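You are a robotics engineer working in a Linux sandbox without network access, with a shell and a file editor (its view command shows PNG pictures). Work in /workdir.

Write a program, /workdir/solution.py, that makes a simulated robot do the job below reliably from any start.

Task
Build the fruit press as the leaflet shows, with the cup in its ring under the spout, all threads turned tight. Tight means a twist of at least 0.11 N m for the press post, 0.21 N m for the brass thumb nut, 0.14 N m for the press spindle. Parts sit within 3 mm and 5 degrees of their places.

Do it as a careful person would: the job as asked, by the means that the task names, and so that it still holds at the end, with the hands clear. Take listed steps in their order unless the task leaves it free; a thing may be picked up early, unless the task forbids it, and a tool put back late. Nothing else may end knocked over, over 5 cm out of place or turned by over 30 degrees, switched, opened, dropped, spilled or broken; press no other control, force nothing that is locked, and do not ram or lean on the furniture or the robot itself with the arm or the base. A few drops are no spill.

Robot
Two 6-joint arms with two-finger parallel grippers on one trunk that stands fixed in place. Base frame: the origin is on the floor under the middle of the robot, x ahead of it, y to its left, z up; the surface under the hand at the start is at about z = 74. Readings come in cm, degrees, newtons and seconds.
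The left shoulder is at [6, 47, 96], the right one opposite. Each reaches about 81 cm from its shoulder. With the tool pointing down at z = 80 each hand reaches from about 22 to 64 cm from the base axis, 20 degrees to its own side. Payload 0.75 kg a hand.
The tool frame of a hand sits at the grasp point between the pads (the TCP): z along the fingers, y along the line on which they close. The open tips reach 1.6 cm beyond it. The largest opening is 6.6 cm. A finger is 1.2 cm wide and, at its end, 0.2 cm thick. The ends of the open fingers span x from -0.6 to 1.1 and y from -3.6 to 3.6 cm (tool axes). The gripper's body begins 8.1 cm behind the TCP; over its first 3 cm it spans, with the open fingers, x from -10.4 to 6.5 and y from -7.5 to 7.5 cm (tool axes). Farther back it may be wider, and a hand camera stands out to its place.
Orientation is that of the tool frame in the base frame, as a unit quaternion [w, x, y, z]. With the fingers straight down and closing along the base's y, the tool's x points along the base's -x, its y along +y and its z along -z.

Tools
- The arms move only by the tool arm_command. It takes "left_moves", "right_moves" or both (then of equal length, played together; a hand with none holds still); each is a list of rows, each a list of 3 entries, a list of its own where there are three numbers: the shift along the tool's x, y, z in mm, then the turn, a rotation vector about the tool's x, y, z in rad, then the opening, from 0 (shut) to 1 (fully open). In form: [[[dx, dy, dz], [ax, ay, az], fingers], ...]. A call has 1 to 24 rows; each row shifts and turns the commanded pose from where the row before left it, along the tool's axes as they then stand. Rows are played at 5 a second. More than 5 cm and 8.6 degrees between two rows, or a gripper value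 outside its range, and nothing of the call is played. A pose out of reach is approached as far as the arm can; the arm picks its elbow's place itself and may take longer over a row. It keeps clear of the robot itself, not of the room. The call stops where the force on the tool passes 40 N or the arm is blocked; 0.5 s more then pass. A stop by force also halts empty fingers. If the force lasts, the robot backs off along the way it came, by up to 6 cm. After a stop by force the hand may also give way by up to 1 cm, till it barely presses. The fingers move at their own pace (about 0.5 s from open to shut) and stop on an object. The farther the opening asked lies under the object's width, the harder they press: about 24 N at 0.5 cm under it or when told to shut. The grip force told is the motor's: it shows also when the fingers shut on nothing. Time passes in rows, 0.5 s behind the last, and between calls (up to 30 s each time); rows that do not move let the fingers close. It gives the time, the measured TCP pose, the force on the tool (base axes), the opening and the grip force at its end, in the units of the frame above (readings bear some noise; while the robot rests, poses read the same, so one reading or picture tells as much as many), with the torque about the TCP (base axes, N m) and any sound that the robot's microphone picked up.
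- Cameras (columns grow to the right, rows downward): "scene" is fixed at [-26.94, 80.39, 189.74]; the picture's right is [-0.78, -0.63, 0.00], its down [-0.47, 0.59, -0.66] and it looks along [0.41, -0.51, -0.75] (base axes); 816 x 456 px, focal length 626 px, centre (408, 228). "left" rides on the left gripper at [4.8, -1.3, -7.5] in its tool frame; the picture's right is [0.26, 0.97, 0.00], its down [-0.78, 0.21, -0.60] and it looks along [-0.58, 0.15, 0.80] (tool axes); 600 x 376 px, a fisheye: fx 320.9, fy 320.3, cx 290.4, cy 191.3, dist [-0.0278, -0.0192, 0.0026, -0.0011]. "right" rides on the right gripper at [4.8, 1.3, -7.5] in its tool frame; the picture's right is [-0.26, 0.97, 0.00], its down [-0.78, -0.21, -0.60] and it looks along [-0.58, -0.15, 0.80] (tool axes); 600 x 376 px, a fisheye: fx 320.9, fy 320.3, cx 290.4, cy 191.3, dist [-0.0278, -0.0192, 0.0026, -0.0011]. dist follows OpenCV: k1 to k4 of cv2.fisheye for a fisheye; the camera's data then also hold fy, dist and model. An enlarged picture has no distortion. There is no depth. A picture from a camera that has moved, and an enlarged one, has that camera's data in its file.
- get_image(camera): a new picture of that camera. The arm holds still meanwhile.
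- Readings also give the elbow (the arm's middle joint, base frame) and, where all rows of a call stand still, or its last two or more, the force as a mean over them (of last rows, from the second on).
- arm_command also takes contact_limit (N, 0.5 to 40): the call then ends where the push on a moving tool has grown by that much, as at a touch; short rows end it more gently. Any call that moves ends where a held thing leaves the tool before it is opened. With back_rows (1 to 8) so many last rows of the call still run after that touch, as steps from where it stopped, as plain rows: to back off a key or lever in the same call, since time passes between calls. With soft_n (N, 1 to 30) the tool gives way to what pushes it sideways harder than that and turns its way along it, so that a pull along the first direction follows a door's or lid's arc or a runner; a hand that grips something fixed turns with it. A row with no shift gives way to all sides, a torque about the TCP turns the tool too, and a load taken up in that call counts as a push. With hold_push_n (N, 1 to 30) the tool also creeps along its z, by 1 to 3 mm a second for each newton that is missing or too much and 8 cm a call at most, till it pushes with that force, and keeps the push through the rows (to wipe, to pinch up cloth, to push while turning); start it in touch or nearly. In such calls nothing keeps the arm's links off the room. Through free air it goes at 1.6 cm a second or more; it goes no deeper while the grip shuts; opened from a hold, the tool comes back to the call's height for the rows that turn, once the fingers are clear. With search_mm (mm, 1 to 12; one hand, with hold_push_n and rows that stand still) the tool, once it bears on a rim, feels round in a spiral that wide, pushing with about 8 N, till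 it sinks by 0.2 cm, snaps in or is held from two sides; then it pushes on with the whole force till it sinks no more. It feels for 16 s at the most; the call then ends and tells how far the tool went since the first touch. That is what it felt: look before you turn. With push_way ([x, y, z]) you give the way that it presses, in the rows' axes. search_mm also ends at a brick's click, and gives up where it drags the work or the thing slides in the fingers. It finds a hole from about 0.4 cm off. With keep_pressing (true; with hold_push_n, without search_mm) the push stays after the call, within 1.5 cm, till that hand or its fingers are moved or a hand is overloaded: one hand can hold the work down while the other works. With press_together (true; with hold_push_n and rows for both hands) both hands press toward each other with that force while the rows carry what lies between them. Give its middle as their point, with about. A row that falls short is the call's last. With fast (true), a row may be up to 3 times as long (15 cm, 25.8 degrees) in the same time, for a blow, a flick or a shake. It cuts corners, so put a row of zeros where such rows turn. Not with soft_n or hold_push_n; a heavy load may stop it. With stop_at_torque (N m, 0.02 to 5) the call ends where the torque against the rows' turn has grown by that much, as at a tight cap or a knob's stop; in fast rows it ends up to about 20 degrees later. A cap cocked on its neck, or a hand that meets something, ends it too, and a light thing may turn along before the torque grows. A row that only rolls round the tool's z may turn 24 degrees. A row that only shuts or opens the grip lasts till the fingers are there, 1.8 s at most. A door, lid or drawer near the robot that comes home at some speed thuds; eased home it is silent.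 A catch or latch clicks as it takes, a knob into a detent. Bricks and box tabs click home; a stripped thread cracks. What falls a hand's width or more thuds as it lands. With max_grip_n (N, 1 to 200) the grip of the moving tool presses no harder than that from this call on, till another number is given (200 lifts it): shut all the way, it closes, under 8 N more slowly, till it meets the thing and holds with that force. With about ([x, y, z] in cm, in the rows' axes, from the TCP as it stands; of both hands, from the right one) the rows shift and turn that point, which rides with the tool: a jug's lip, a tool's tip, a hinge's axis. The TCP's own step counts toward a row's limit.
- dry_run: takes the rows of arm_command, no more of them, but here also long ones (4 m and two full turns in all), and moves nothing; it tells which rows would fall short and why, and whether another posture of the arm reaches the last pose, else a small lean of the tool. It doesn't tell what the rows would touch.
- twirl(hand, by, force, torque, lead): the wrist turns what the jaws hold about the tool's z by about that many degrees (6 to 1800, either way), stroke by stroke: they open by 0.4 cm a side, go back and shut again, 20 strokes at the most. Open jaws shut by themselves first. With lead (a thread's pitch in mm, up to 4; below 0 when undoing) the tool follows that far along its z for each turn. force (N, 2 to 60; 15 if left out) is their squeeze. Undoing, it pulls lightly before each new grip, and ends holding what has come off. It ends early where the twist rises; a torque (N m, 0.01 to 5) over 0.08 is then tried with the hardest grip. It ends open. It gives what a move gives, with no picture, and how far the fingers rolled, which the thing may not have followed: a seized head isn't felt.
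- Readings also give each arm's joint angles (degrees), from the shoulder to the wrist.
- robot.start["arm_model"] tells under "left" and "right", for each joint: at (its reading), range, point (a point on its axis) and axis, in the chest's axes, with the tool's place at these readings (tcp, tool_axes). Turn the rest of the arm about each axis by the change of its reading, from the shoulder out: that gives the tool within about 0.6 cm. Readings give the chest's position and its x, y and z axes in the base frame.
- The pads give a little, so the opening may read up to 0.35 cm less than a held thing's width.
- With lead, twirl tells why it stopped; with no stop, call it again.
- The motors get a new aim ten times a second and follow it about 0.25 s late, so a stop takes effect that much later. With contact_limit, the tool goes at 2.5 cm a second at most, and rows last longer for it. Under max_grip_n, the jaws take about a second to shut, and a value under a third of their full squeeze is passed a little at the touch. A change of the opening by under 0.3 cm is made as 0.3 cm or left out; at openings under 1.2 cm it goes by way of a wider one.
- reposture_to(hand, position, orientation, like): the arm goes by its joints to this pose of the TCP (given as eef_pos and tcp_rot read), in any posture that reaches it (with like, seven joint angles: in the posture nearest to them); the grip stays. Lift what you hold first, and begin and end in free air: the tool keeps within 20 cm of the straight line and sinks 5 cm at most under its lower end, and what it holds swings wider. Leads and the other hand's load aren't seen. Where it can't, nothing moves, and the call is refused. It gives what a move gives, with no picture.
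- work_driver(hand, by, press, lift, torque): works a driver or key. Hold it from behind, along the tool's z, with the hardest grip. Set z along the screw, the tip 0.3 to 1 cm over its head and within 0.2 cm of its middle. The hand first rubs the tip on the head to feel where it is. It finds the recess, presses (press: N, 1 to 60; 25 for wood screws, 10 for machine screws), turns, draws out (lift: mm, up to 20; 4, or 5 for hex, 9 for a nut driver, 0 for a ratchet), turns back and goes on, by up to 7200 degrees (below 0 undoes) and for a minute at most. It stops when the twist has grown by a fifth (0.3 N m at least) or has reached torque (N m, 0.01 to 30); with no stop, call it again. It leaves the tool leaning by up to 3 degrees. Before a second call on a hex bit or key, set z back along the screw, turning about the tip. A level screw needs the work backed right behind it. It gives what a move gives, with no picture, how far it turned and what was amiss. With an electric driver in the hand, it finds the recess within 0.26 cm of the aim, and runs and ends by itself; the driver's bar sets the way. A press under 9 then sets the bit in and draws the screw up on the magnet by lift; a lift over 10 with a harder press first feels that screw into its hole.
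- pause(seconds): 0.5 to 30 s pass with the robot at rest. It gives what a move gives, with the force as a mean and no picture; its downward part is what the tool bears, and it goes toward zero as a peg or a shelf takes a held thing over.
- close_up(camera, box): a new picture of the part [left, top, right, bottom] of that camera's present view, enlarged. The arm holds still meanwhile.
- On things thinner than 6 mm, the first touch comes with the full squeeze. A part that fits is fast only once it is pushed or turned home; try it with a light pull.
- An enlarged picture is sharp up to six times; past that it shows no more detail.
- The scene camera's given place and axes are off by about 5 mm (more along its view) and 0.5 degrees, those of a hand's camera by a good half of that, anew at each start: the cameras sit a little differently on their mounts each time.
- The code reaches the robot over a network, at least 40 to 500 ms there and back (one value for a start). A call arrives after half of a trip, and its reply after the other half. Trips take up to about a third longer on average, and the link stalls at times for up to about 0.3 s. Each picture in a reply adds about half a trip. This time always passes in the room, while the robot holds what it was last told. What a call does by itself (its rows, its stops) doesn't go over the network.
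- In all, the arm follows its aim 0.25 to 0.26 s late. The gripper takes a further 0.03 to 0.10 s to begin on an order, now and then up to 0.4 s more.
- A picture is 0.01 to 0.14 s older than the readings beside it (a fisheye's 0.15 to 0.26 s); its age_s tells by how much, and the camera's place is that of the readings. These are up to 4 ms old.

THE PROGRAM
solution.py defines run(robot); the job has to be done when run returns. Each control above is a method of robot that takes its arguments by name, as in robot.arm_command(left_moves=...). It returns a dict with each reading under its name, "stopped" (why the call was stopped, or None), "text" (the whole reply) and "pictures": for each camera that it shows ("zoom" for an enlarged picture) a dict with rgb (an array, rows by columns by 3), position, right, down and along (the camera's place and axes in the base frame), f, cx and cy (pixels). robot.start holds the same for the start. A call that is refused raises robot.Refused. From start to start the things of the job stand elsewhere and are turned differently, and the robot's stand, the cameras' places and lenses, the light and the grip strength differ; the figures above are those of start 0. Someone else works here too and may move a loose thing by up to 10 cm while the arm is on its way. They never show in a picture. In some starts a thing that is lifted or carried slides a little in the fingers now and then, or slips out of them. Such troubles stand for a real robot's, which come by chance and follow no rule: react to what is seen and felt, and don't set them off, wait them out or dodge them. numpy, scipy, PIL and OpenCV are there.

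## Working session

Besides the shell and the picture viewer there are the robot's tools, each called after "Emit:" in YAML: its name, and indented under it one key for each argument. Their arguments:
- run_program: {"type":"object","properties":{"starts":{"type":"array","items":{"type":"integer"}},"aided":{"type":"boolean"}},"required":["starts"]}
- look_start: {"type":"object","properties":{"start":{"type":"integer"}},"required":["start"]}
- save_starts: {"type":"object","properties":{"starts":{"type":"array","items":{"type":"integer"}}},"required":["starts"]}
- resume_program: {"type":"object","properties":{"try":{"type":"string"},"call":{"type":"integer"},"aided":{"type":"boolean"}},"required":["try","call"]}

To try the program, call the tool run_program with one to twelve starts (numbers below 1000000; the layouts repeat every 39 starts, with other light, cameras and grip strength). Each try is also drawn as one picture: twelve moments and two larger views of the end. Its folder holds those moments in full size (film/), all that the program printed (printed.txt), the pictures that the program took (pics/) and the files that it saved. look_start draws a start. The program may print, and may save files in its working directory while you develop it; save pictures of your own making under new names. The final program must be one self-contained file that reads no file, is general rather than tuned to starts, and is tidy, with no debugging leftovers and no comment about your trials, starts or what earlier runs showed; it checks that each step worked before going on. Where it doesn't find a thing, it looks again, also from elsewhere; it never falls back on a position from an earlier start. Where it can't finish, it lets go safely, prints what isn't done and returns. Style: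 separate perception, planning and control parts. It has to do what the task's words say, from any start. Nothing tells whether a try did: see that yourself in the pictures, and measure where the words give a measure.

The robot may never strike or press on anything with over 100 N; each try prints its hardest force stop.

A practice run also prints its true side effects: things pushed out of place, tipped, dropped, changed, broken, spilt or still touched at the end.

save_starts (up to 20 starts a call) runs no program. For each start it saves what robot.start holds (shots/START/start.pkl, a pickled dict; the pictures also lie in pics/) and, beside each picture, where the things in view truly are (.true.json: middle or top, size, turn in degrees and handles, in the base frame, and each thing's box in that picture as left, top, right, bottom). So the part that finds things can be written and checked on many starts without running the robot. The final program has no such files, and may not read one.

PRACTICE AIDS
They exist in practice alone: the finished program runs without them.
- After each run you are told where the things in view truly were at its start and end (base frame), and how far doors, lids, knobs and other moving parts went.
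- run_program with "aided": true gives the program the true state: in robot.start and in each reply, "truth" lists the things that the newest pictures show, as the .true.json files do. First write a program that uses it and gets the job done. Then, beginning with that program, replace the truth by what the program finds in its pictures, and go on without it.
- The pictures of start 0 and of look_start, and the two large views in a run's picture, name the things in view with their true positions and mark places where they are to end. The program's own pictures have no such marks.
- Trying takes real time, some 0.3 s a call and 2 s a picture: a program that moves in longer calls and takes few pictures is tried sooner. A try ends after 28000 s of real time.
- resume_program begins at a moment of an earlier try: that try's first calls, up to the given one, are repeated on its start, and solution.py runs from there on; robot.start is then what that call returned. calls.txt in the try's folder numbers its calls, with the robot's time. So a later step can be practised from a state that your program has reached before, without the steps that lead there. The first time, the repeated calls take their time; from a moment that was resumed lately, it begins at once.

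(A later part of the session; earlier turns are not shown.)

```bash
cd /workdir; cat src/g_control.py
```

```text
# ======================================================================================================================
# Control
# ======================================================================================================================

JOINT_STIFFNESS = np.array([140, 140, 140, 17.5, 17.5, 17.5])


def tool_reading(reply, hand):
    w, *axis = reply[hand + "_tcp_rot"]
    return from_twist([*reply[hand + "_eef_pos"], *(np.array(axis) / norm(axis) * 2 * math.atan2(norm(axis), w))])


def joint_reading(reply, hand):
    """The joint readings, sharpened with the finer reading of the tool's pose."""
    joints = np.delete(reply[hand + "_joint angles"], 2).astype(float)
    weights = np.array([1 / 0.01] * 3 + [1 / 0.002] * 3)
    rates = DRAWN[hand].jacobian(joints) * weights[:, None]
    error = to_twist(inv(DRAWN[hand].tool(joints)) @ tool_reading(reply, hand)) * weights
    return joints + np.linalg.solve(rates.T @ rates + np.eye(6) / 0.1 ** 2, rates.T @ error)


def usual_trail(hand, joints, load=0.0):
    """By how much the joints trail their commands when falling (first row) and rising, through friction, the arm's
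    weight and that of a load (N)."""
    tools = DRAWN[hand].tool(joints + np.degrees(0.001) * np.eye(7, 6, -1))
    own, outer = ((heights[1:] - heights[0]) / 0.001 for heights in ((tools @ shift(z=z))[:, 2, 3] for z in (-10, 1)))
    friction = [0.16, 0.05, 0.31, 0.18, 0.18, 0.2] + np.abs(own) * [0, 0.015, 0.005, 0.009, 0, 0]
    return own * [0, 0.0224, 0.0141, 0.052, 0.03, 0] + load * outer / JOINT_STIFFNESS + np.outer([-1, 1], friction)


def resampled(path, stations, marks):
    return np.stack([np.interp(marks, stations, angles) for angles in path.T], 1)


class Arm:
    """Moves one arm along joint paths.

    Friction makes each joint trail its command, so the command leads it by what it has trailed in that direction."""

    JUMP = np.array([0.13, 0.2, 0.25, 0.45, 0.33, 0.4])
    ROW_GRAIN = np.array([0.01] * 3 + [0.0001] * 3)

    def __init__(self, robot, chain):
        self.robot, self.chain, self.hand = robot, chain, chain.hand
        self.extra_trail, self.rising = np.zeros((2, 6)), np.zeros(6, int)
        self.opening = self.sent_opening = FULL_OPENING
        self.load, self.in_step = None, False
        self._take(robot.start)
        self.sent = tool_reading(robot.start, self.hand)

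    def _take(self, reply):
        self.joints = joint_reading(reply, self.hand)
        self.width, self.stopped = reply[self.hand + "_gripper_width"], reply.get("stopped")
        self.force, self.torque = (np.array(reply[self.hand + key]) for key in ("_wrist_force", "_ft_torque"))

    @property
    def tool(self):
        return self.chain.tool(self.joints)

    @property
    def solids(self):
        return self.chain.solids(self.joints, self.width)

    @property
    def load_pose(self):
        return self.tool @ self.load.in_tool

    @property
    def load_solids(self):
        return placed(self.load_pose, self.load.shape.solids) if self.load else []

    def _trail(self, joints):
        return usual_trail(self.hand, joints, self.load.shape.weight if self.load else 0) + self.extra_trail

    def get_in_step(self):
        """Rows are steps from the robot's commanded pose, which is only known after it was given in full."""
        command = self.joints + self._trail(self.joints).mean(0)
        tool = DRAWN[self.hand].tool(command)
        self._take(self.robot.reposture_to(hand=self.hand, position=tool[:3, 3].tolist(), orientation=quaternion_of(tool),
                                           like=np.insert(command, 2, 0).tolist()))
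        self.sent, self.in_step = tool, True

    def _play(self, commands, **options):
        """Sends commanded joint angles as rows, after one that waits for the fingers if their opening is new."""
        sent, rows = self.sent, []
        for tool in [sent] * (self.opening != self.sent_opening) + list(DRAWN[self.hand].tool(commands)):
            far, turned = gap_between(sent, tool)
            for pieces in range(1 + int(max(far / 4.9, turned / 8.5)), 0, -1):
                step = np.round(to_twist(inv(sent) @ tool) / pieces / self.ROW_GRAIN) * self.ROW_GRAIN
                sent = sent @ from_twist(step)
                rows.append(([(10 * step[:3]).tolist(), step[3:].tolist(), min(1.0, self.opening / FULL_OPENING)], sent))
        for first in range(0, len(rows), 24):
            moves, ends = zip(*rows[first:first + 24])
            reply = self.robot.arm_command(**{self.hand + "_moves": list(moves)}, **options)
            self._take(reply)
            self.sent, self.sent_opening = ends[-1], self.opening
            if self.stopped:
                self.sent, self.in_step = tool_reading(reply, self.hand), False
                return

    @property
    def _command(self):
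        command = DRAWN[self.hand].joints_for(self.sent)
        return self.joints if np.isnan(command).any() else self.joints + wrapped(command - self.joints)

    def _commands(self, postures):
        """The commands that bring the joints to each posture in turn."""
        commands, reached = [self._command], self.joints.copy()
        for goal in postures:
            going = np.abs(goal - reached) > 0.15 * self.JUMP
            self.rising[going], reached[going] = (goal > reached)[going], goal[going]
            commands.append(np.where(going, reached + self._trail(reached)[self.rising, range(6)], commands[-1]))
        return np.array(commands[1:])

    def _learn(self, before):
        """Takes note of how far the joints trail after a move through free air."""
        surprise = self._command - self.joints - self._trail(self.joints)[self.rising, range(6)]
        slid = (2 * self.rising - 1) * (self.joints - before) > 0.8 * self.JUMP
        self.extra_trail[self.rising, range(6)] += 0.1 * surprise.clip(-1, 1) * slid

    def follow(self, path, pace=1.0, free=True, **options):
        """Runs along a joint path, starting and ending gently. Tells whether it got to the end."""
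        pieces = 1 + int(np.abs(np.diff(path, axis=0)).max() / 6)
        path = resampled(path, np.arange(len(path)), np.linspace(0, len(path) - 1, (len(path) - 1) * pieces + 1))
        far, turned = gap_between(*(self.chain.tool(part) for part in (path[:-1], path[1:])))
        run = np.r_[0, np.cumsum(np.max([far / 3.2, turned / 6.2, np.abs(np.diff(path, axis=0)).max(1) / 9], 0))] / pace
        legs = max(1, math.ceil(run[-1] / 19))
        ramp = np.ones(1)
        while ramp.sum() < run[-1] / legs:
            ramp = np.minimum(1, 0.3 * np.minimum(np.arange(len(ramp) + 1), np.arange(len(ramp), -1, -1)) + 0.3)
        for leg in range(legs):
            marks = (leg + np.cumsum(ramp) / ramp.sum()) * run[-1] / legs
            before = self.joints
            self._play(self._commands(resampled(path, run, marks)), **options)
            if self.stopped:
                return False
            if free and self.in_step:
                self._learn(before)
        return True

    def _postures(self, tools):
        postures = self.chain.joints_for(tools)
        if not joint_room(postures).min() > -4 or np.abs(np.diff([self.joints, *postures], axis=0)).max() > 90:
            raise Stuck(f"the way is out of the {self.hand} arm's reach")
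        return postures

    def trace(self, tools, pace=0.4, free=True, **options):
        """Takes the tool through a series of poses."""
        return self.follow(np.vstack([self.joints, self._postures(tools)]), pace, free, **options)

    def line(self, goal, pace=0.4, free=True, **options):
        far, turned = gap_between(self.tool, goal)
        return self.trace(between(self.tool, goal, np.linspace(0, 1, 2 + int(far + turned / 3))[1:]), pace, free, **options)

    def withdraw(self, distance, pace):
        """Draws the hand back along its fingers, as far as its joints allow."""
        path = self.chain.joints_for(self.tool @ shift(z=-np.linspace(0, distance, 11)))
        able = np.minimum.accumulate(joint_room(path)) > min(0, joint_room(self.joints) - 0.5)
        if able.sum() > 1:
            self.follow(path[able], pace)

    def approach(self, goal, back, points, within, tries=6, loose=(0, 0, 0), sunk=np.inf):
        """Slides the tool to a goal from a shift back, till points that ride with it land within some distance of
        their places, not counting a loose direction, or have sunk so far against it. Tells how far off they are.

        A sticking joint cannot creep, so each correction takes a new run-up."""
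        loose, aim = np.array(loose, float), goal
        for attempt in range(tries):
            shares = [1, 1, 0.65, 0.3, 0] if attempt else [1, 0.65, 0.3, 0]
            self._play(self._commands(self._postures(pose(np.outer(shares, back)) @ aim)))
            short = loose @ (self.tool - goal)[:3, 3]
            landed = pose(-short * loose) @ self.tool
            misses = moved(landed, points) - moved(goal, points)
            off = norm(misses - np.outer(misses @ loose, loose), axis=1).max()
            note("approach", attempt, off=off, miss=(moved(self.tool, points) - moved(goal, points)).mean(0), force=self.force)
            if off < within or -short > sunk or self.stopped or attempt == tries - 1:
                break
            aim = aim @ from_twist(0.55 * to_twist(inv(landed) @ goal))
        self.bias = inv(goal) @ aim
        return off

    def relax(self):
        """Takes the push off whatever the tool leans on, leaving the joints where they are."""
        self._play((self.joints + self._trail(self.joints).mean(0))[None])

    def open_to(self, opening, **options):
        self.opening, self.sent_opening = opening, None
        self._play(np.zeros((0, 6)), **options)
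```

```bash
cd /workdir; cat src/h_job.py
```

```text
# ======================================================================================================================
# The job
# ======================================================================================================================

class Lost(Stuck):
    """A part is not where it was thought to be."""

    def __init__(self, part, sign):
        super().__init__(f"the {part.name} has to be found again: {sign}")
        self.part = part


SHORT_STROKE, FIRM_TWIST = 35, 0.24

# Rounds of the first look: where, from the press, each hand's camera looks on its own side, and where the scene's.
SURVEYS = [(((-12, 10), (14, 12), (14, 38), (-8, 46), (-6, 28)), ((28, -25),)),
           (((-14, 22), (4, 18), (22, 26), (6, 52), (-14, 56)), ((0, -42), (0, -10), (0, 22), (0, 50), (28, 10)))]


class Job:
    def __init__(self, robot):
        start = robot.start
        self.robot = robot
        self.calibration = Calibration({hand: inv(tool_reading(start, hand)) @ Picture(start["pictures"][hand]).stated for hand in SIDES})
        self.arms = {hand: Arm(robot, chain) for hand, chain in self.calibration.chains.items()}
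        self.world = World(self.calibration)
        self.eyes = Eyes(robot, self.world, self.arms)

    def other(self, arm):
        return self.arms[other_hand(arm.hand)]

    def space(self, arm, opening=None, without=()):
        """The room that an arm has as things stand."""
        other, load = self.other(arm), arm.load and placed(arm.load.in_tool, arm.load.shape.solids)
        solids = self.world.obstacles(without) + other.solids + other.load_solids
        return Space(arm.chain, solids, max(arm.width, arm.opening) if opening is None else opening, load)

    def go(self, arm, joints, margin=2.5):
        """Takes an arm to a posture on a free way."""
        other = self.other(arm)
        if np.abs(joints - arm.joints).max() < 0.01:
            return
        if not other.load and Space(arm.chain, other.solids).clearance(joints[None])[0] < 3:
            self.park(other)
        path = self.space(arm).route(arm.joints, joints, margin)
        if path is None and np.abs(joints - parking(arm.hand)).max() > 5:
            self.park(other)
            path = self.space(arm).route(arm.joints, joints, margin)
        if path is None:
            raise Stuck(f"no free way for the {arm.hand} arm")
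        if not arm.follow(path, 0.8 if arm.load else 1.0):
            raise Stuck(f"the {arm.hand} arm was stopped on its way")

    def park(self, arm):
        if np.abs(arm.joints - parking(arm.hand)).max() > 5:
            self.go(arm, parking(arm.hand))
        if not arm.in_step:
            arm.get_in_step()

    def wake(self):
        """Brings both hands over the bench; one that starts by the wall or beyond it first climbs clear of it."""
        sure = self.eyes.overview(self.robot.start)
        for arm in self.arms.values():
            aside = arm.tool[1, 3] - self.world.press[1, 3]
            if aside > 45:
                if aside < 72 and arm.tool[2, 3] < WALL_TOP - 2:
                    arm.follow(np.linspace(arm.joints, arm.joints + [20, 0, 0, 0, 0, 0], 9), 0.5)
                arm.follow(way_up(arm.chain, arm.joints, WALL_TOP + 9), 0.5)
                arm.follow(np.linspace(arm.joints, np.where([1, 0, 0, 0, 0, 1], parking(arm.hand), arm.joints), 30))
            arm.follow(np.linspace(arm.joints, parking(arm.hand), 30))
            arm.get_in_step()
        if not sure:
            self.eyes.overview(self.robot.get_image(camera="scene"))

    def calibrate(self, arm):
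        """Looks at the press from postures that differ as much as they can."""
        hand, calibration = arm.hand, self.calibration
        tried = [arm.joints]
        while len(tried) < 15:
            count = sum(sighting.hand == hand for sighting in calibration.sightings)
            if count >= 7:
                return
            margin = 5.0 if count < 2 else 3.0
            postures, far = viewpoints(self.space(arm), moved(calibration.press, (-2, 0, 5)), (26, 32, 40), margin)
            novelty = norm((postures[:, None] - tried) * [2, 1.5, 1, 0.7, 1, 0.5], axis=2).min(1)
            downward = -arm.chain.tool(postures)[:, 2, 2]
            merit = np.minimum(novelty, 40 + 30 * count) - far - 0.12 * np.abs(postures - arm.joints).max(1)
            tried.append(postures[(merit + 100 * downward / (1 + count)).argmax()])
            self.go(arm, tried[-1], margin)
            self.eyes.sight_press(hand)
        raise Stuck(f"the {hand} camera does not find the press")

    def look_at(self, arm, target, distances, avoid=()):
        """Moves a camera to look down at a point, if it can from a place that differs from those to avoid."""
        postures, far = viewpoints(self.space(arm), target, distances)
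        if len(postures):
            tools = arm.chain.tool(postures)
            merit = -150 * tools[:, 2, 2] - far - 0.15 * np.abs(postures - arm.joints).max(1)
            for place in avoid:
                merit -= 6 * (15 - norm((tools @ arm.chain.mount)[:, :3, 3] - place, axis=1)).clip(0)
            self.go(arm, postures[merit.argmax()])
        return len(postures) > 0

    def survey(self):
        """Calibrates both arms and finds all parts; for those that do not show at once, it looks from other places."""
        world, pictures = self.world, []
        for arm in self.arms.values():
            self.calibrate(arm)
            self.park(arm)
        self.eyes.align_scene()
        for spots, overlooked in SURVEYS:
            for arm in self.arms.values():
                for x, y in spots:
                    if self.look_at(arm, moved(world.press, (x, y * SIDES[arm.hand], 2)), (40, 46)):
                        pictures.append(self.eyes.scan(arm.hand))
                self.park(arm)
            pictures += [self.eyes.overlook(moved(world.press, (x, y, 0)), 20) for x, y in overlooked]
            missing = [part for part in world.loose if part.pose is None and not self.eyes.search(part, pictures)]
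            self.pictures = pictures
            if not set(missing) - {world.leaflet}:
                world.unknown = []
                return
        raise Stuck(f"the {missing[0].name} is not found")

    def close_on(self, arm, part, frame, grip):
        """From a little way back, shuts the fingers on a part that has some pose."""
        goal = frame @ grip.tool
        arm.line(goal @ shift(z=-1.8), 0.5)
        arm.approach(goal, -1.2 * goal[:3, 2], [(PAD_MIDDLE, 0, 1.0)], 0.2, 4)
        if arm.stopped:
            raise Lost(part, "the fingers were stopped short of it")
        error = to_twist(inv(goal) @ arm.tool)
        arm.open_to(0)
        note("closed", part.name, width=arm.width, wanted=grip.width, error=error * [1, 1, 1, 57, 57, 57], grip=self.robot.last[arm.hand + "_gripper_force"])
        if not -0.45 < arm.width - grip.width < 0.25:
            raise Lost(part, "the fingers missed it")
        arm.load, part.grip_width = part, grip.width
        part.in_tool = inv(grip.tool @ from_twist(error * [1, 0, 1, 0, 1, 0]))
        part.pose = part.rack = None

    def study(self, part):
        """Measures from two places close by how a part lies on its side, as it may lean on something."""
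        middle, pictures = moved(part.pose, part.shape.middle), []
        arm = min(self.arms.values(), key=lambda arm: norm(arm.chain.stand[:3, 3] - middle))
        for _ in range(2):
            if self.look_at(arm, middle, (17, 20, 24), [picture.camera[:3, 3] for picture in pictures]):
                pictures.append(self.eyes.photograph(arm.hand, moved(part.pose, part.shape.corners), 0.1, [part]))
        for shifts, degrees in ((0.7, 7), (0.3, 4)):
            seen = self.eyes.measure(part, pictures, part.pose, [spread_about(part.pose, pose(middle), shifts, degrees)])
            if seen is None:
                raise Lost(part, "it no longer lies where it did")
            part.pose = seen

    def pick_up(self, parts, target):
        if lean_of(parts[0].pose) > 20:
            self.study(parts[0])
        _, hand, part, (variant, grip) = plan = plan_pick(self.world, parts, target)
        note("pick", part.name, hand, cost=plan.cost, width=grip.width, at=moved(grip.tool, (PAD_MIDDLE, 0, 1)), tilt=180 - lean_of(part.pose @ variant @ grip.tool))
        arm, planned = self.arms[hand], part.pose
        arm.opening = opening_for(grip.width, TAKING_GAP)
        self.go(arm, arm.chain.joints_for(planned @ variant @ grip.tool @ shift(z=-5)))
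        if not self.eyes.locate(hand, part):
            raise Lost(part, "it is no longer where it was")
        self.close_on(arm, part, part.pose @ variant, grip)
        taken_at = arm.load_pose
        arm.line(pose(LIFT * UP) @ arm.tool, 0.3)
        if arm.width < grip.width - 0.5:
            arm.load, part.pose = None, taken_at
            raise Lost(part, "it has left the fingers")
        return arm

    def hand_over(self, giver, target):
        """Passes a load to the other hand."""
        taker, part, world = self.other(giver), giver.load, self.world
        costs = putting_costs(taker.chain, world.obstacles(), part.shape, part.shape.grips, in_world(target, world.press)).min((1, 2))
        met = meeting(giver.chain, taker.chain, Grip(inv(part.in_tool), part.grip_width, 0), part.shape, costs, world.obstacles())
        if not met:
            raise Stuck(f"the {part.name} cannot be handed over")
        _, posture, grip = met
        note("hand over", part.name, cost=met[0], at=moved(grip.tool, (PAD_MIDDLE, 0, 1)))
        self.go(giver, posture)
        self.eyes.measure_load(giver, [self.eyes.photograph(giver.hand, moved(giver.load_pose, part.shape.corners))])
        taker.opening = opening_for(grip.width, TAKING_GAP)
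        self.go(taker, taker.chain.joints_for(giver.load_pose @ grip.tool @ shift(z=-5)))
        part.pose = giver.load_pose
        if not self.eyes.locate(taker.hand, part):
            raise Stuck(f"the {part.name} is not seen in the {giver.hand} hand")
        self.close_on(taker, part, part.pose, grip)
        self.let_go(giver, part)
        self.park(giver)
        return taker

    def let_go(self, arm, part):
        arm.open_to(opening_for(part.grip_width, RELEASE_GAP))
        arm.load = None
        arm.withdraw(2, 0.25)
        arm.withdraw(3, 0.5)

    def choose_seat(self, arm, target):
        """The seat at which a hand can best let go of its load, turning the load's frame to suit; or None."""
        part, world = arm.load, self.world
        costs = putting_costs(arm.chain, world.obstacles(), part.shape, [Grip(inv(part.in_tool), part.grip_width, 0)], in_world(target, world.press))[0]
        seat, way = np.unravel_index(costs.argmin(), costs.shape)
        note("seat", target.name, cost=costs.min(), seat=seat)
        if costs.min() > 7:
            return None
        part.in_tool = part.in_tool @ inv(part.shape.symmetries[way])
        return target.seats[seat]

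    def attend(self, arm, joints, frame, shape, avoid=()):
        """Before a hand goes to a posture, brings the other one's camera to watch a part that will then have a pose."""
        other, world = self.other(arm), self.world
        coming = arm.chain.solids(joints, arm.width)
        points = moved(frame, shape.corners + (shape.middle - shape.corners) * [0, 0, 0.1])
        space = Space(other.chain, world.obstacles() + arm.solids + arm.load_solids + coming + placed(frame, shape.solids))
        eye = arm.chain.camera(joints)[:3, 3]
        posture = side_view(space, other.joints, np.vstack([points, *[points[points[:, 2] < points[:, 2].mean()]] * 2]), world.part_solids() + coming, eye, arm.chain.tool(joints)[:3, 1], avoid)
        if posture is not None:
            self.go(other, posture)

    def look_at_seat(self, hands, shape, *frames):
        points = np.vstack([moved(frame, shape.corners) for frame in frames])
        return [self.eyes.at_press(hand, points) for hand in hands]

    def aim(self, arm, target, seat, avoid):
        """Brings a load to hover by its seat and measures from two sides how it hangs there."""
        part, press = arm.load, self.world.press
        hover = press @ pose(target.hover + UP * max(0, target.mouth - seat[2, 3])) @ seat
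        posture = arm.chain.joints_for(hover @ inv(part.in_tool))
        self.attend(arm, posture, hover, part.shape, avoid)
        self.go(arm, posture)
        if not self.eyes.measure_load(arm, self.look_at_seat(SIDES, part.shape, arm.load_pose, press @ seat)):
            raise Stuck(f"the {part.name} is not seen in the hand")

    def put_in(self, arm, target, seat):
        """Feeds a load into its seat. Tells whether it went in; if not, it is drawn out again."""
        part = arm.load

        def tool_at(height):
            return self.world.press @ shift(z=height - seat[2, 3]) @ seat @ inv(part.in_tool)

        def height():
            return (inv(self.world.press) @ arm.load_pose)[2, 3]

        if height() > target.mouth + 2:
            arm.line(tool_at(target.mouth + 1.1), 0.3)
        foot = moved(part.in_tool, part.shape.corners[part.shape.corners[:, 2] < 0.5])
        above = 0.3 if target.thread else 0.05
        arm.approach(tool_at(target.mouth + above), 0.8 * UP, foot, target.play, loose=UP, sunk=above + 0.35)
        entered = max(target.mouth - 0.3, (target.mouth + seat[2, 3]) / 2)
        for goal in (target.mouth - 0.75, seat[2, 3] - 0.25, seat[2, 3] - 0.7):
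            if goal > target.mouth - 0.7:
                continue
            arm.line(tool_at(goal) @ arm.bias, 0.22, free=False)
            note("pushed", goal=goal - seat[2, 3], at=to_twist(inv(self.world.press @ seat) @ arm.load_pose) * [1, 1, 1, 57, 57, 57], force=arm.force)
            if height() > entered or height() < seat[2, 3] + 0.15:
                break
        if not seat[2, 3] - 0.35 < height() < min(seat[2, 3] + 0.3, entered):
            arm.line(tool_at(target.mouth + target.hover[2]), 0.25, free=False)
            return False
        arm.relax()
        self.world.build_in(part, seat if target.thread else target.seats[0])
        self.let_go(arm, part)
        return True

    def inspect(self, arm, part, doubt):
        """Measures a part that this hand has let go of in the press. Gives its twist from where it was thought to be."""
        self.attend(arm, arm.joints, part.pose, part.shape)
        pictures = self.look_at_seat(SIDES, part.shape, part.pose)
        self.world.put(self.world.base, self.world.press)
        seen = self.eyes.measure(part, pictures, part.pose, [doubt, 9 * doubt])
        if seen is None:
            raise Stuck(f"the {part.name} is not seen in its place")
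        off = to_twist(inv(part.pose) @ seen)
        self.world.build_in(part, inv(self.world.press) @ seen)
        note("placed", part.name, off=off * [1, 1, 1, 57, 57, 57], at=part.seat[:3, 3], yaw=yaw_of(part.seat))
        return off

    def find(self, part):
        """Looks for a part from several places: first about where it was last known, then all over the bench."""
        world, pictures, eyes = self.world, [], []
        part = part.rack or part
        near = moved(part.pose, part.shape.middle)
        arm = min(self.arms.values(), key=lambda arm: norm(arm.tool[:3, 3] - near))
        world.unknown = [tube(17, (0, 14), frame=standing(*near[:2], TABLE))]
        world.put(part, None)
        for attempt in range(3):
            if self.look_at(arm, np.r_[near[:2], TABLE + 2], (36, 42), eyes):
                pictures.append(self.eyes.scan(arm.hand))
                eyes.append(pictures[-1].camera[:3, 3])
            if attempt and self.eyes.search(part, pictures, near):
                world.unknown = []
                return
        raise Stuck(f"the {part.name} is not found")

    def recover(self, trouble):
        """Gets the arms free and the picture of the bench right again."""
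        print(f"Trying again, since {trouble}.")
        for arm in self.arms.values():
            if not arm.in_step:
                arm.get_in_step()
            if not arm.load and not arm.opening:
                arm.open_to(min(FULL_OPENING, arm.width + 1))
                arm.withdraw(6, 0.4)
        if isinstance(trouble, Lost):
            self.find(trouble.part)

    def fit_part(self, parts, target):
        for attempt in range(4):
            try:
                return self._fit_part(parts, target)
            except Lost as trouble:
                self.recover(trouble)

    def _fit_part(self, parts, target):
        arm = self.pick_up(parts, target)
        seat, part = self.choose_seat(arm, target), arm.load
        if seat is None:
            arm = self.hand_over(arm, target)
            seat = self.choose_seat(arm, target)
        eyes = []
        for attempt in range(6):
            self.aim(arm, target, seat, eyes[attempt % 2:])
            eyes.append(self.other(arm).chain.camera(self.other(arm).joints)[:3, 3])
            if (self.slide_in if target.hover[0] else self.put_in)(arm, target, seat):
                self.inspect(arm, part, spread([0.1, 0.1, 0.3], [2, 2, 2]))
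                return part
        raise Stuck("does not go in")

    def stroke(self, arm, sweep, thread, frame, degrees, **options):
        """Grips a part, turns it by up to some degrees, and swings back open. Gives the turn and the twist at its end."""
        bearings = sweep.bearings[:1 + round(degrees / 5)]
        frames = frame @ shift(z=thread.pitch * (bearings - bearings[0]) / 360)
        tools = sweep.tools(frames, bearings)
        arm.open_to(0)
        if not -0.45 < arm.width - thread.hold.width < 0.25:
            raise Stuck("the fingers miss the part that they are to turn")
        through = arm.trace(tools[1:], 1.3 if degrees > SHORT_STROKE else 0.7, free=False, **options)
        reached, twist = gap_between(tools, arm.tool)[1].argmin(), arm.torque[2]
        note("stroke", turned=bearings[0] - bearings[reached], width=arm.width, twist=twist, off=to_twist(inv(tools[reached]) @ arm.tool)[:3], true=tr(self.robot, 'press post' if thread is POST_THREAD else 'brass thumb nut'))
        arm.opening = opening_for(thread.hold.width, SWEEP_GAP)
        if not through:
            arm.open_to(arm.opening)
            arm.get_in_step()
        arm.trace(sweep.tools(frames[reached], bearings[reached::-1]), 1.3)
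        return bearings[0] - bearings[reached], twist

    def screw_home(self, part, target):
        """Turns a post or a nut, which sits on its thread, down till it is tight.

        Long strokes take it most of the way. In short ones the fingers, which hold more than the twist that is asked
        for, slip on it without being thrown off."""
        thread, world = target.thread, self.world
        home = target.seats[0] @ shift(z=-thread.turns * thread.pitch)
        ends = [world.press @ target.seats[0], world.press @ home]
        sweeps = [plan_sweep(arm.chain, world.obstacles([part]), ends, thread.hold) for arm in self.arms.values()]
        if not any(sweeps):
            raise Stuck(f"no hand can turn the {target.name}")
        sweep = max(sweep for sweep in sweeps if sweep)
        arm, other = self.arms[sweep.hand], self.arms[other_hand(sweep.hand)]
        note("sweep", sweep.hand, tilt=sweep.tilt, span=np.ptp(sweep.bearings))
        part.grip_width, long_strokes = thread.hold.width, True
        for attempt in range(5):
            left = np.clip(360 * (part.seat[2, 3] - home[2, 3]) / thread.pitch, 0, 360 * thread.turns)
            long_strokes = long_strokes and left > 450
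            if Space(arm.chain, other.solids).clearance(arm.chain.joints_for(sweep.tools(ends[0], sweep.bearings))).min() < 3:
                self.park(other)
            arm.opening = opening_for(thread.hold.width, SWEEP_GAP)
            first = sweep.tools(world.press @ home @ shift(z=thread.pitch * left / 360), sweep.bearings[0])
            self.go(arm, arm.chain.joints_for(first @ shift(z=-2)))
            arm.line(first, 0.4)
            due, twists = left - 240 if long_strokes else 1.3 * left + 150, [0, 0]
            while due > 20 and min(twists[-2:]) < FIRM_TWIST:
                frame = world.press @ home @ shift(z=thread.pitch * left / 360)
                if long_strokes:
                    turned, twist = self.stroke(arm, sweep, thread, frame, due, stop_at_torque=0.27)
                    due = due if turned > min(due, np.ptp(sweep.bearings)) - 30 else 0
                else:
                    turned, twist = self.stroke(arm, sweep, thread, frame, SHORT_STROKE)
                due, left, twists = due - max(turned, 20), max(0, left - turned), twists + [twist]
            world.build_in(part, home @ shift(z=thread.pitch * left / 360))
            self.let_go(arm, part)
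            self.inspect(arm, part, spread([0.03, 0.03, 0.3], [0.2, 0.2, 2]))
            if not long_strokes and part.seat[2, 3] - home[2, 3] < 0.06 and max(twists[-3:]) > thread.twist:
                return
        raise Stuck(f"the {target.name} does not get tight")

    def slide_in(self, arm, target, seat):
        """Sets a load down short of its seat and slides it there. Tells whether it got there."""
        part, press = arm.load, self.world.press
        goal, back = press @ shift(z=-0.1) @ seat @ inv(part.in_tool), press[:3, :3] @ (target.hover * [1, 1, 0])
        arm.line(pose(back) @ goal, 0.25, free=False)
        arm.line(pose(back / 3) @ goal, 0.25, free=False)
        off = arm.approach(goal, back / 3, [part.in_tool[:3, 3]], target.play, loose=UP)
        note("slid", at=to_twist(inv(self.world.press @ seat) @ arm.load_pose) * [1, 1, 1, 57, 57, 57], force=arm.force)
        arm.relax()
        self.world.build_in(part, seat)
        self.let_go(arm, part)
        return off < 2 * target.play
```

```bash
cd /workdir; cat dev/use.sh dev/elog.py dev/e27.py dev/e25.py dev/harness.py; nproc; free -g
```

```text
#!/bin/bash
# dev solution.py = src + harness + given experiment files
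cd /workdir; cat src/*.py dev/harness.py "$@" > solution.py; echo "np.set_printoptions(suppress=True,linewidth=200,precision=2)" >> solution.py; python dev/lint.py solution.py
def tr(robot,name):
    o=[o for o in true_things(robot.last) if o['name']==name]
    return (o[0]['centre'],o[0]['yaw'],o[0]['tilt']) if o else None
def log(arm,tag,name='press post'):
    r=arm.robot; print(r.n,tag,tr(r,name),'F',arm.force.round(0),'T',arm.torque,'trail',arm._command-arm.joints,'w',arm.width,r.last.get(arm.hand+'_gripper_force'),'z %.2f yaw %.1f'%(arm.tool[2,3],yaw_of(arm.tool)))
def resume(robot,path):
    path=glob.glob('/workdir/runs/'+path.replace('/','*/state/')+'*')[0]
    robot=NOTE['robot']=Logged(robot,int(os.path.basename(path).split('_')[0])); return robot,load_state(path,robot)
_resume=resume
def resume(robot,path):
    robot,job=_resume(robot,path)
    for a in job.arms.values(): a.__dict__.setdefault('sent_opening',a.opening)
    job.world.__dict__.setdefault('unknown',[]); return robot,job
import traceback
exec(open('/workdir/dev/e25.py').read().split('def run(')[0])
def twist_test(job,part,target):
    W=job.world; thread=target.thread; home=W.press@part.seat
    sweep=max(s for s in [plan_sweep(a.chain,W.obstacles([part]),[home],thread.hold) for a in job.arms.values()] if s); arm=job.arms[sweep.hand]
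    other=job.other(arm)
    if Space(arm.chain,other.solids).clearance(arm.chain.joints_for(sweep.tools(home,sweep.bearings))).min()<3: job.park(other)
    span=min(45,np.ptp(sweep.bearings)); B=sweep.bearings[len(sweep.bearings)//2]+span/2-np.arange(0,span+1,3); T=sweep.tools(home,B); arm.opening=opening_for(thread.hold.width,SWEEP_GAP)
    job.go(arm,arm.chain.joints_for(T[0]@shift(z=-2))); arm.line(T[0],0.4)
    for shut in (0,1):
        if shut: arm.open_to(0)
        out=[]
        for t in T[1:]: arm.trace(t[None],0.7,free=False); out.append((arm.torque[2],arm.width,(arm.chain.joints_for(t)-arm.joints)[5]))
        out=np.array(out); note('twist',part.name,shut,tilt=sweep.tilt,grip=job.robot.last[arm.hand+'_gripper_force'],T=out[:,0],w=out[:,1],lag=out[:,2])
        arm.open_to(opening_for(thread.hold.width,SWEEP_GAP)); arm.trace(T[::-1],1.0)
    for limit in (0.25,0.3,0.35,0.4,0.45):
        arm.open_to(0); ok=arm.trace(T[1:13],0.7,free=False,stop_at_torque=limit); note('peak',part.name,limit,stopped=not ok,T=arm.torque[2])
        arm.open_to(opening_for(thread.hold.width,SWEEP_GAP))
        if not ok: arm.get_in_step()
        arm.trace(T[gap_between(T,arm.tool)[1].argmin()::-1],1.0)
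        if ok: break
    job.let_go(arm,part)
def preview(job):
    W=job.world; part=W.spindle
    _,hand,part,(variant,grip)=plan=plan_pick(W,[part],SPINDLE_TARGET); arm=job.arms[hand]; arm.opening=opening_for(grip.width,TAKING_GAP)
    note('preview',hand,cost=plan.cost)
    job.go(arm,arm.chain.joints_for(part.pose@variant@grip.tool@shift(z=-5))); job.eyes.locate(hand,part); job.park(arm)
def run(robot):
    robot=NOTE['robot']=Logged(robot); job=Job(robot); job.wake(); W=job.world
    def step(name,f):
        if any(a.load for a in job.arms.values()): return
        t=robot.t
        try: f(); print(name,'ok %d'%(robot.t-t),end='; '); save_state(job,name); return True
        except Exception as e:
            print('\nFAIL',name,robot.n,repr(e) if isinstance(e,Stuck) else traceback.format_exc()[-700:]); save_state(job,'stuck'+name)
            try:
                for a in job.arms.values():
                    if not a.in_step: a.get_in_step()
                    if not a.load and not a.opening: a.open_to(min(6.6,a.width+1)); a.withdraw(5,0.4)
            except Exception as e: print(repr(e))
    def threaded(parts,t,test=False):
        p=job.fit_part([p for p in parts if p.rack is W.post_rack],t); job.screw_home(p,t)
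        if test: twist_test(job,p,t)
    ok=step('survey',job.survey); dump_case('survey',job.pictures,values=job.calibration.values,truth=true_things(robot.start))
    if not ok: return
    step('ram',lambda:job.fit_part([W.ram],RAM_TARGET))
    if all([step(h+'post',lambda:threaded(W.posts,post_target(h),h=='left')) for h in SIDES]) and step('yoke',lambda:job.fit_part([W.yoke],YOKE_TARGET)):
        for h in SIDES: step(h+'nut',lambda:threaded(W.nuts,nut_target(h),True))
        if step('spindle',lambda:job.fit_part([W.spindle],SPINDLE_TARGET)): step('crank',lambda:crank_test(job,35 if abs(W.press[0,3]-46)<1 else 14))
    step('cup',lambda:job.fit_part([W.cup],CUP_TARGET))
    for a in job.arms.values(): step('park',lambda:job.park(a))
def crank_test(job,limit):
    W=job.world; part=W.spindle; top=part.pose[:3,3].copy(); home=np.r_[top[:2],74+16.8]
    crank=max(c for c in [plan_crank(a.chain,W.obstacles([part]),top,home) for a in job.arms.values()] if c)
    arm=job.arms[crank.hand]; note('crank',crank)
    start=(crank.first-yaw_of(part.pose)-Crank.LEAD)%180; foot=top.copy(); arm.opening=0
    job.go(arm,arm.chain.joints_for(Crank.HOP@crank.tools(foot,start)))
    for stroke in range(40):
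        first=crank.tools(foot,start)
        arm.line(Crank.HOP@first,0.5); arm.line(first,0.4)
        a=start; stuck=False
        while a<Crank.SPAN:
            b=min(Crank.SPAN,a+(8 if stuck else 30)); T=crank.tools(foot,np.linspace(a,b,4)[1:]); a=b
            arm.trace(T,0.35,free=False)
            way=(crank.tools(foot,a+1)-T[-1])[:3,3]; way/=norm(way); d=(T[-1]@shift(.3,0,1)-arm.tool@shift(.3,0,1))[:3,3]
            note('push',stroke,a=int(a),lag=d@way,up=-d[2],F=-arm.force@way,force=arm.force,torque=arm.torque,dq=arm.chain.joints_for(T[-1])-arm.joints)
            stuck=stuck or d@way>0.9
            if stuck and (-arm.force@way>limit or arm.stopped or d@way>4): break
        here=moved(arm.tool,(.3,0,.6)); az=math.degrees(math.atan2(*(here-foot)[1::-1]))
        if stuck and not arm.stopped: arm.trace(crank.tools(foot,[crank.first-az-8]),0.35,free=False)
        if not arm.in_step: arm.get_in_step()
        arm.line(Crank.HOP@arm.tool,0.4)
        if stroke<3 or stroke%3==2 or stuck:
            W.build_in(part,inv(W.press)@standing(*foot,az-25)); job.inspect(arm,part,spread([.05,.05,.4],[.7,.7,10])); foot=np.r_[top[:2],part.pose[2,3]]
            note('bar',stroke,a=(crank.first-yaw_of(part.pose))%180,finger=(crank.first-az)%360,z=foot[2]-74)
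        if stuck and a<Crank.SPAN: break
        start=0
    arm.open_to(2); job.park(arm)
def run(robot):
    robot=NOTE['robot']=Logged(robot); job=Job(robot); job.wake(); W=job.world
    for a in job.arms.values(): job.calibrate(a); job.park(a)
    put_truth(W,true_things(robot.start)); W.put(W.spindle,W.post_rack.pose@SPINDLE_SEAT@turn('z',90)); W.unknown=[]
    pics=[]; a=job.arms['right']
    for k in range(2):
        job.look_at(a,W.spindle.pose[:3,3]+[0,0,5],(26,32),[p.camera[:3,3] for p in pics]); pics.append(job.eyes.scan('right'))
    job.eyes.search(W.spindle,pics,W.spindle.pose[:3,3])
    try:
        job.fit_part([W.ram],RAM_TARGET); save_state(job,'ram')
        for h in SIDES:
            t=post_target(h); p=job.fit_part([p for p in W.posts if p.rack is W.post_rack],t); job.screw_home(p,t); save_state(job,'post')
        job.fit_part([W.yoke],YOKE_TARGET); save_state(job,'yoke')
        for h in SIDES:
            t=nut_target(h); p=job.fit_part([p for p in W.nuts if p.rack is W.post_rack],t); job.screw_home(p,t); save_state(job,'nut')
        job.fit_part([W.spindle],SPINDLE_TARGET); save_state(job,'spindleon')
        crank_test(job,35 if abs(W.press[0,3]-46)<1 else 14); save_state(job,'spindle')
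    except Stuck as e:
        print('STUCK',e); save_state(job,'stuck')
    if not any(a.load for a in job.arms.values()):
        job.fit_part([W.cup],CUP_TARGET); save_state(job,'cup')
        for a in job.arms.values(): job.park(a)
"""dev: logging proxy. exec'd after the src modules."""
import pickle,time,os,glob,json
class Logged:
    def __init__(s,robot,base=0):
        s.__dict__.update(_r=robot,calls=[],start=robot.start,Refused=robot.Refused,base=base,t=robot.start.get('t',0),last=robot.start)
    def __getattr__(s,name):
        if name.startswith('_'): raise AttributeError(name)
        f=getattr(s._r,name)
        def call(**kw):
            r=f(**kw); e={k:v for k,v in r.items() if k!='pictures'}
            e['pictures']={c:{**p,'rgb':cv2.imencode('.png',p['rgb'],[cv2.IMWRITE_PNG_COMPRESSION,1])[1]} for c,p in (r.get('pictures') or {}).items()}
            s.calls.append(name); s.t=r.get('t',s.t); s.last=r
            with open('calls.pkl','ab') as o: pickle.dump((name,kw,e),o)
            if r.get('stopped'): print('   STOP',s.n,r['stopped'])
            if r.get('heard'): print('   HEARD',s.n,r['heard'])
            return r
        return call
    @property
    def n(s): return s.base+len(s.calls)
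def read_calls(folder):
    out=[]
    with open(folder+'/calls.pkl','rb') as f:
        while True:
            try: out.append(pickle.load(f))
            except EOFError: return out
def unpack(e): return {**e,'pictures':{c:{**p,'rgb':cv2.imdecode(p['rgb'],1)} for c,p in e['pictures'].items()}}
NOTE={'robot':None,'k':0,'save':True,'all':False}
def note(*words,show=None,quiet=False,**values):
    r=NOTE['robot']; f=lambda v:('%.2f'%v if isinstance(v,float) else str(v.round(2) if isinstance(v,np.ndarray) else v))
    line=f"[{r.n if r else ''}] "+' '.join(map(str,words))+' '+' '.join(k+'='+f(v) for k,v in values.items())
    if show is not None and NOTE['save']:
        NOTE['k']+=1; os.makedirs('show',exist_ok=True); pic=show[0]; im=pic.rgb.copy()
        for shape,frame in zip(show[1::2],show[2::2]):
            P=shape.outline(moved(inv(frame),pic.camera[:3,3]))[0]; P=P[pic.shows(frame,P,shape.solids)]
            for u in pic.pixels(moved(inv(pic.camera)@frame,P)): cv2.circle(im,tuple(np.round(u*16).astype(int).tolist()),14,(0,255,255),-1,cv2.LINE_AA,4)
        cv2.drawContours(im,cv2.findContours(pic.covered,cv2.RETR_EXTERNAL,cv2.CHAIN_APPROX_SIMPLE)[0],-1,(255,0,255),1)
        cv2.imwrite('show/%04d_%s.jpg'%(r.n if r else NOTE['k'],'_'.join(map(str,words)).replace(' ','')),im[...,::-1],[cv2.IMWRITE_JPEG_QUALITY,88])
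    if NOTE['save']:
        with open('notes.txt','a') as o: o.write(line+'\n')
    if NOTE['all']: print(line)
def save_state(job,name):
    r=job.robot
    class P(pickle.Pickler):
        def persistent_id(s,o):
            if o is r: return 'robot'
            if isinstance(o,Zoom): return 'zoom'
            for k,v in globals().items():
                if isinstance(v,Shape) and v is o: return k
        def reducer_override(s,o):
            if type(o).__name__ in ('Job','Arm','World','Eyes','Part','Calibration','Chain'): return (dict,(),None,None,iter({**o.__dict__,'__cls':type(o).__name__}.items()))
            if isinstance(o,Picture) and o is not job.eyes.scene: return (type(None),())
            if isinstance(o,Picture): return (dict,(),None,None,iter({'__cls':'Picture',**{k:getattr(o,k) for k in ('stated','focal','centre','size')}}.items()))
            if isinstance(o,tuple) and hasattr(o,'_fields'): return (dict,([('__nt',type(o).__name__),('v',list(o))],))
            return NotImplemented
    os.makedirs('state',exist_ok=True)
    with open(f'state/{r.n}_{name}.pkl','wb') as f: P(f).dump(job)
def load_state(path,robot):
    class U(pickle.Unpickler):
        def persistent_load(s,k): return robot if k=='robot' else Zoom(pickle.load(open('/workdir/shots/0/start.pkl','rb'))['pictures']['left']) if k=='zoom' else globals()[k]
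    memo={}
    def fix(o):
        if id(o) in memo: return memo[id(o)]
        if isinstance(o,dict) and '__cls' in o:
            n=memo[id(o)]=object.__new__(globals()[o['__cls']]); n.__dict__.update({k:fix(v) for k,v in o.items() if k!='__cls'}); return n
        if isinstance(o,dict) and '__nt' in o: return globals()[o['__nt']](*map(fix,o['v']))
        if isinstance(o,dict): n=memo[id(o)]={}; n.update({k:fix(v) for k,v in o.items()}); return n
        if isinstance(o,list): n=memo[id(o)]=[]; n.extend(map(fix,o)); return n
        return o
    root=U(open(path,'rb')).load(); return fix(root)
def true_things(reply):
    t=reply['truth']; t=t.get('scene',t) if isinstance(t,dict) else t
    return t['things'] if isinstance(t,dict) else t
def put_truth(W,things):
    by={}
    for o in things: by.setdefault(o['name'],[]).append(o)
    for name,p in (('basket hoop',W.hoop),('pressing ram',W.ram),('press yoke',W.yoke),('enamel juice cup',W.cup)):
        if name in by: o=by[name][0]; W.put(p,standing(*o['centre'][:2],74,o['yaw']+(0 if name!='basket hoop' else 0)))
    if len(by.get('oak stave',[]))==10: W.put(W.stave_rack,standing(*np.mean([o['centre'] for o in by['oak stave']],0)[:2],74,by['oak stave'][0]['yaw']))
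    if 'press post' in by: o=by['press post'][0]; W.put(W.post_rack,standing(*o['centre'][:2],74,o['yaw'])@shift(10.5))
def pack_picture(p):
    d={k:v for k,v in p.__dict__.items() if k not in('light','colours','rgb','covered','loads')}
    return d,cv2.imencode('.png',p.rgb,[cv2.IMWRITE_PNG_COMPRESSION,1])[1],cv2.imencode('.png',p.covered)[1]
def unpack_picture(t):
    p=object.__new__(Picture); p.__dict__.update(t[0]); p.rgb=cv2.imdecode(t[1],1); p.covered=cv2.imdecode(t[2],0)
    p.light=cv2.GaussianBlur((p.rgb/np.float32(128))**np.float32(2.2),(0,0),0.8); return p
def dump_case(tag,pictures,**kw):
    if NOTE['save']:
        os.makedirs('cases',exist_ok=True); r=NOTE['robot']
        pickle.dump(dict(kw,pictures=[pack_picture(p) for p in pictures]),open('cases/%04d_%s.pkl'%(r.n,tag.replace(' ','')),'wb'))
def load_case(path):
    c=pickle.load(open(path,'rb')); c['pictures']=[unpack_picture(t) for t in c['pictures']]; return c
_measure=Eyes.measure
def _dumping_measure(s,part,pictures,guess,*a,**k):
    out=_measure(s,part,pictures,guess,*a,**k); arm=[x for x in s.arms.values() if x.load is part]
    dump_case(('held_' if arm else 'placed_')+part.name,pictures,guess=guess,args=a,out=out,tool=arm[0].tool if arm else None,press=s.world.press); return out
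Eyes.measure=_dumping_measure
class Replay:
    class Refused(Exception): pass
    class End(Exception): pass
    def __init__(s,folder,n): s.log=read_calls(folder); s.n=n; s.last=unpack(s.log[n-1][2]); s.start=s.last
    def __getattr__(s,name):
        if name.startswith('_'): raise AttributeError(name)
        def call(**kw):
            if s.n>=len(s.log) or s.log[s.n][0]!=name: raise s.End(f'{s.n} {name}')
            s.n+=1; s.last=unpack(s.log[s.n-1][2]); return s.last
        return call
def replay(folder,state):
    path=glob.glob(folder+'/state/'+state+'*')[0]
    r=NOTE['robot']=Replay(folder,int(os.path.basename(path).split('_')[0])); return r,load_state(path,r)
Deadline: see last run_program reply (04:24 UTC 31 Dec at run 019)
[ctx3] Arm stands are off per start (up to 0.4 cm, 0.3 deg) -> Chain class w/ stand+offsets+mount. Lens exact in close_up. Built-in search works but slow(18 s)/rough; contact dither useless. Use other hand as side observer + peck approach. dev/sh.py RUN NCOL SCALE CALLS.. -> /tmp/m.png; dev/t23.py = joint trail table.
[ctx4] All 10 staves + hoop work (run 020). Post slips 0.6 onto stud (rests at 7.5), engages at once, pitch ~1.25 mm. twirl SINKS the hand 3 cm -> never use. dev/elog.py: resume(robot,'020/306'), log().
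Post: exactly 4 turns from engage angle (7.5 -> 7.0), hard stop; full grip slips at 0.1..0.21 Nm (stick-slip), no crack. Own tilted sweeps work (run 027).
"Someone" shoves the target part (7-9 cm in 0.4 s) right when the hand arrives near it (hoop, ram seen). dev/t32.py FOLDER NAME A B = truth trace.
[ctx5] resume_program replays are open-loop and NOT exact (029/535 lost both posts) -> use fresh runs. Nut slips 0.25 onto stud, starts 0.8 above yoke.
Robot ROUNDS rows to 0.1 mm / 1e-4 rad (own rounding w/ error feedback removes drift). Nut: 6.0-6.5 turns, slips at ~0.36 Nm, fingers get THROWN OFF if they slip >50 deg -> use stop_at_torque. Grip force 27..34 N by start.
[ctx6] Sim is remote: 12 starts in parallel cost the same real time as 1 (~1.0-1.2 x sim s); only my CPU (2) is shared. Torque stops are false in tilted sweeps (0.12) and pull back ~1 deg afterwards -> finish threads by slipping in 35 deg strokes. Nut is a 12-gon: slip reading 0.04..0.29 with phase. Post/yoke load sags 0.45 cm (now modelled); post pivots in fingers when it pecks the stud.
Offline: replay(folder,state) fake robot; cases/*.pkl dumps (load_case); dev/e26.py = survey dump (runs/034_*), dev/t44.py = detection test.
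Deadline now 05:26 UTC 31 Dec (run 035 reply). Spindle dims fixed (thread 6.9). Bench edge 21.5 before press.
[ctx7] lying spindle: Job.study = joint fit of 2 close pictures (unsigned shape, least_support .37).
2
               total        used        free      shared  buff/cache   available
Mem:               3           0           3           0           0           3
Swap:              0           0           0
```

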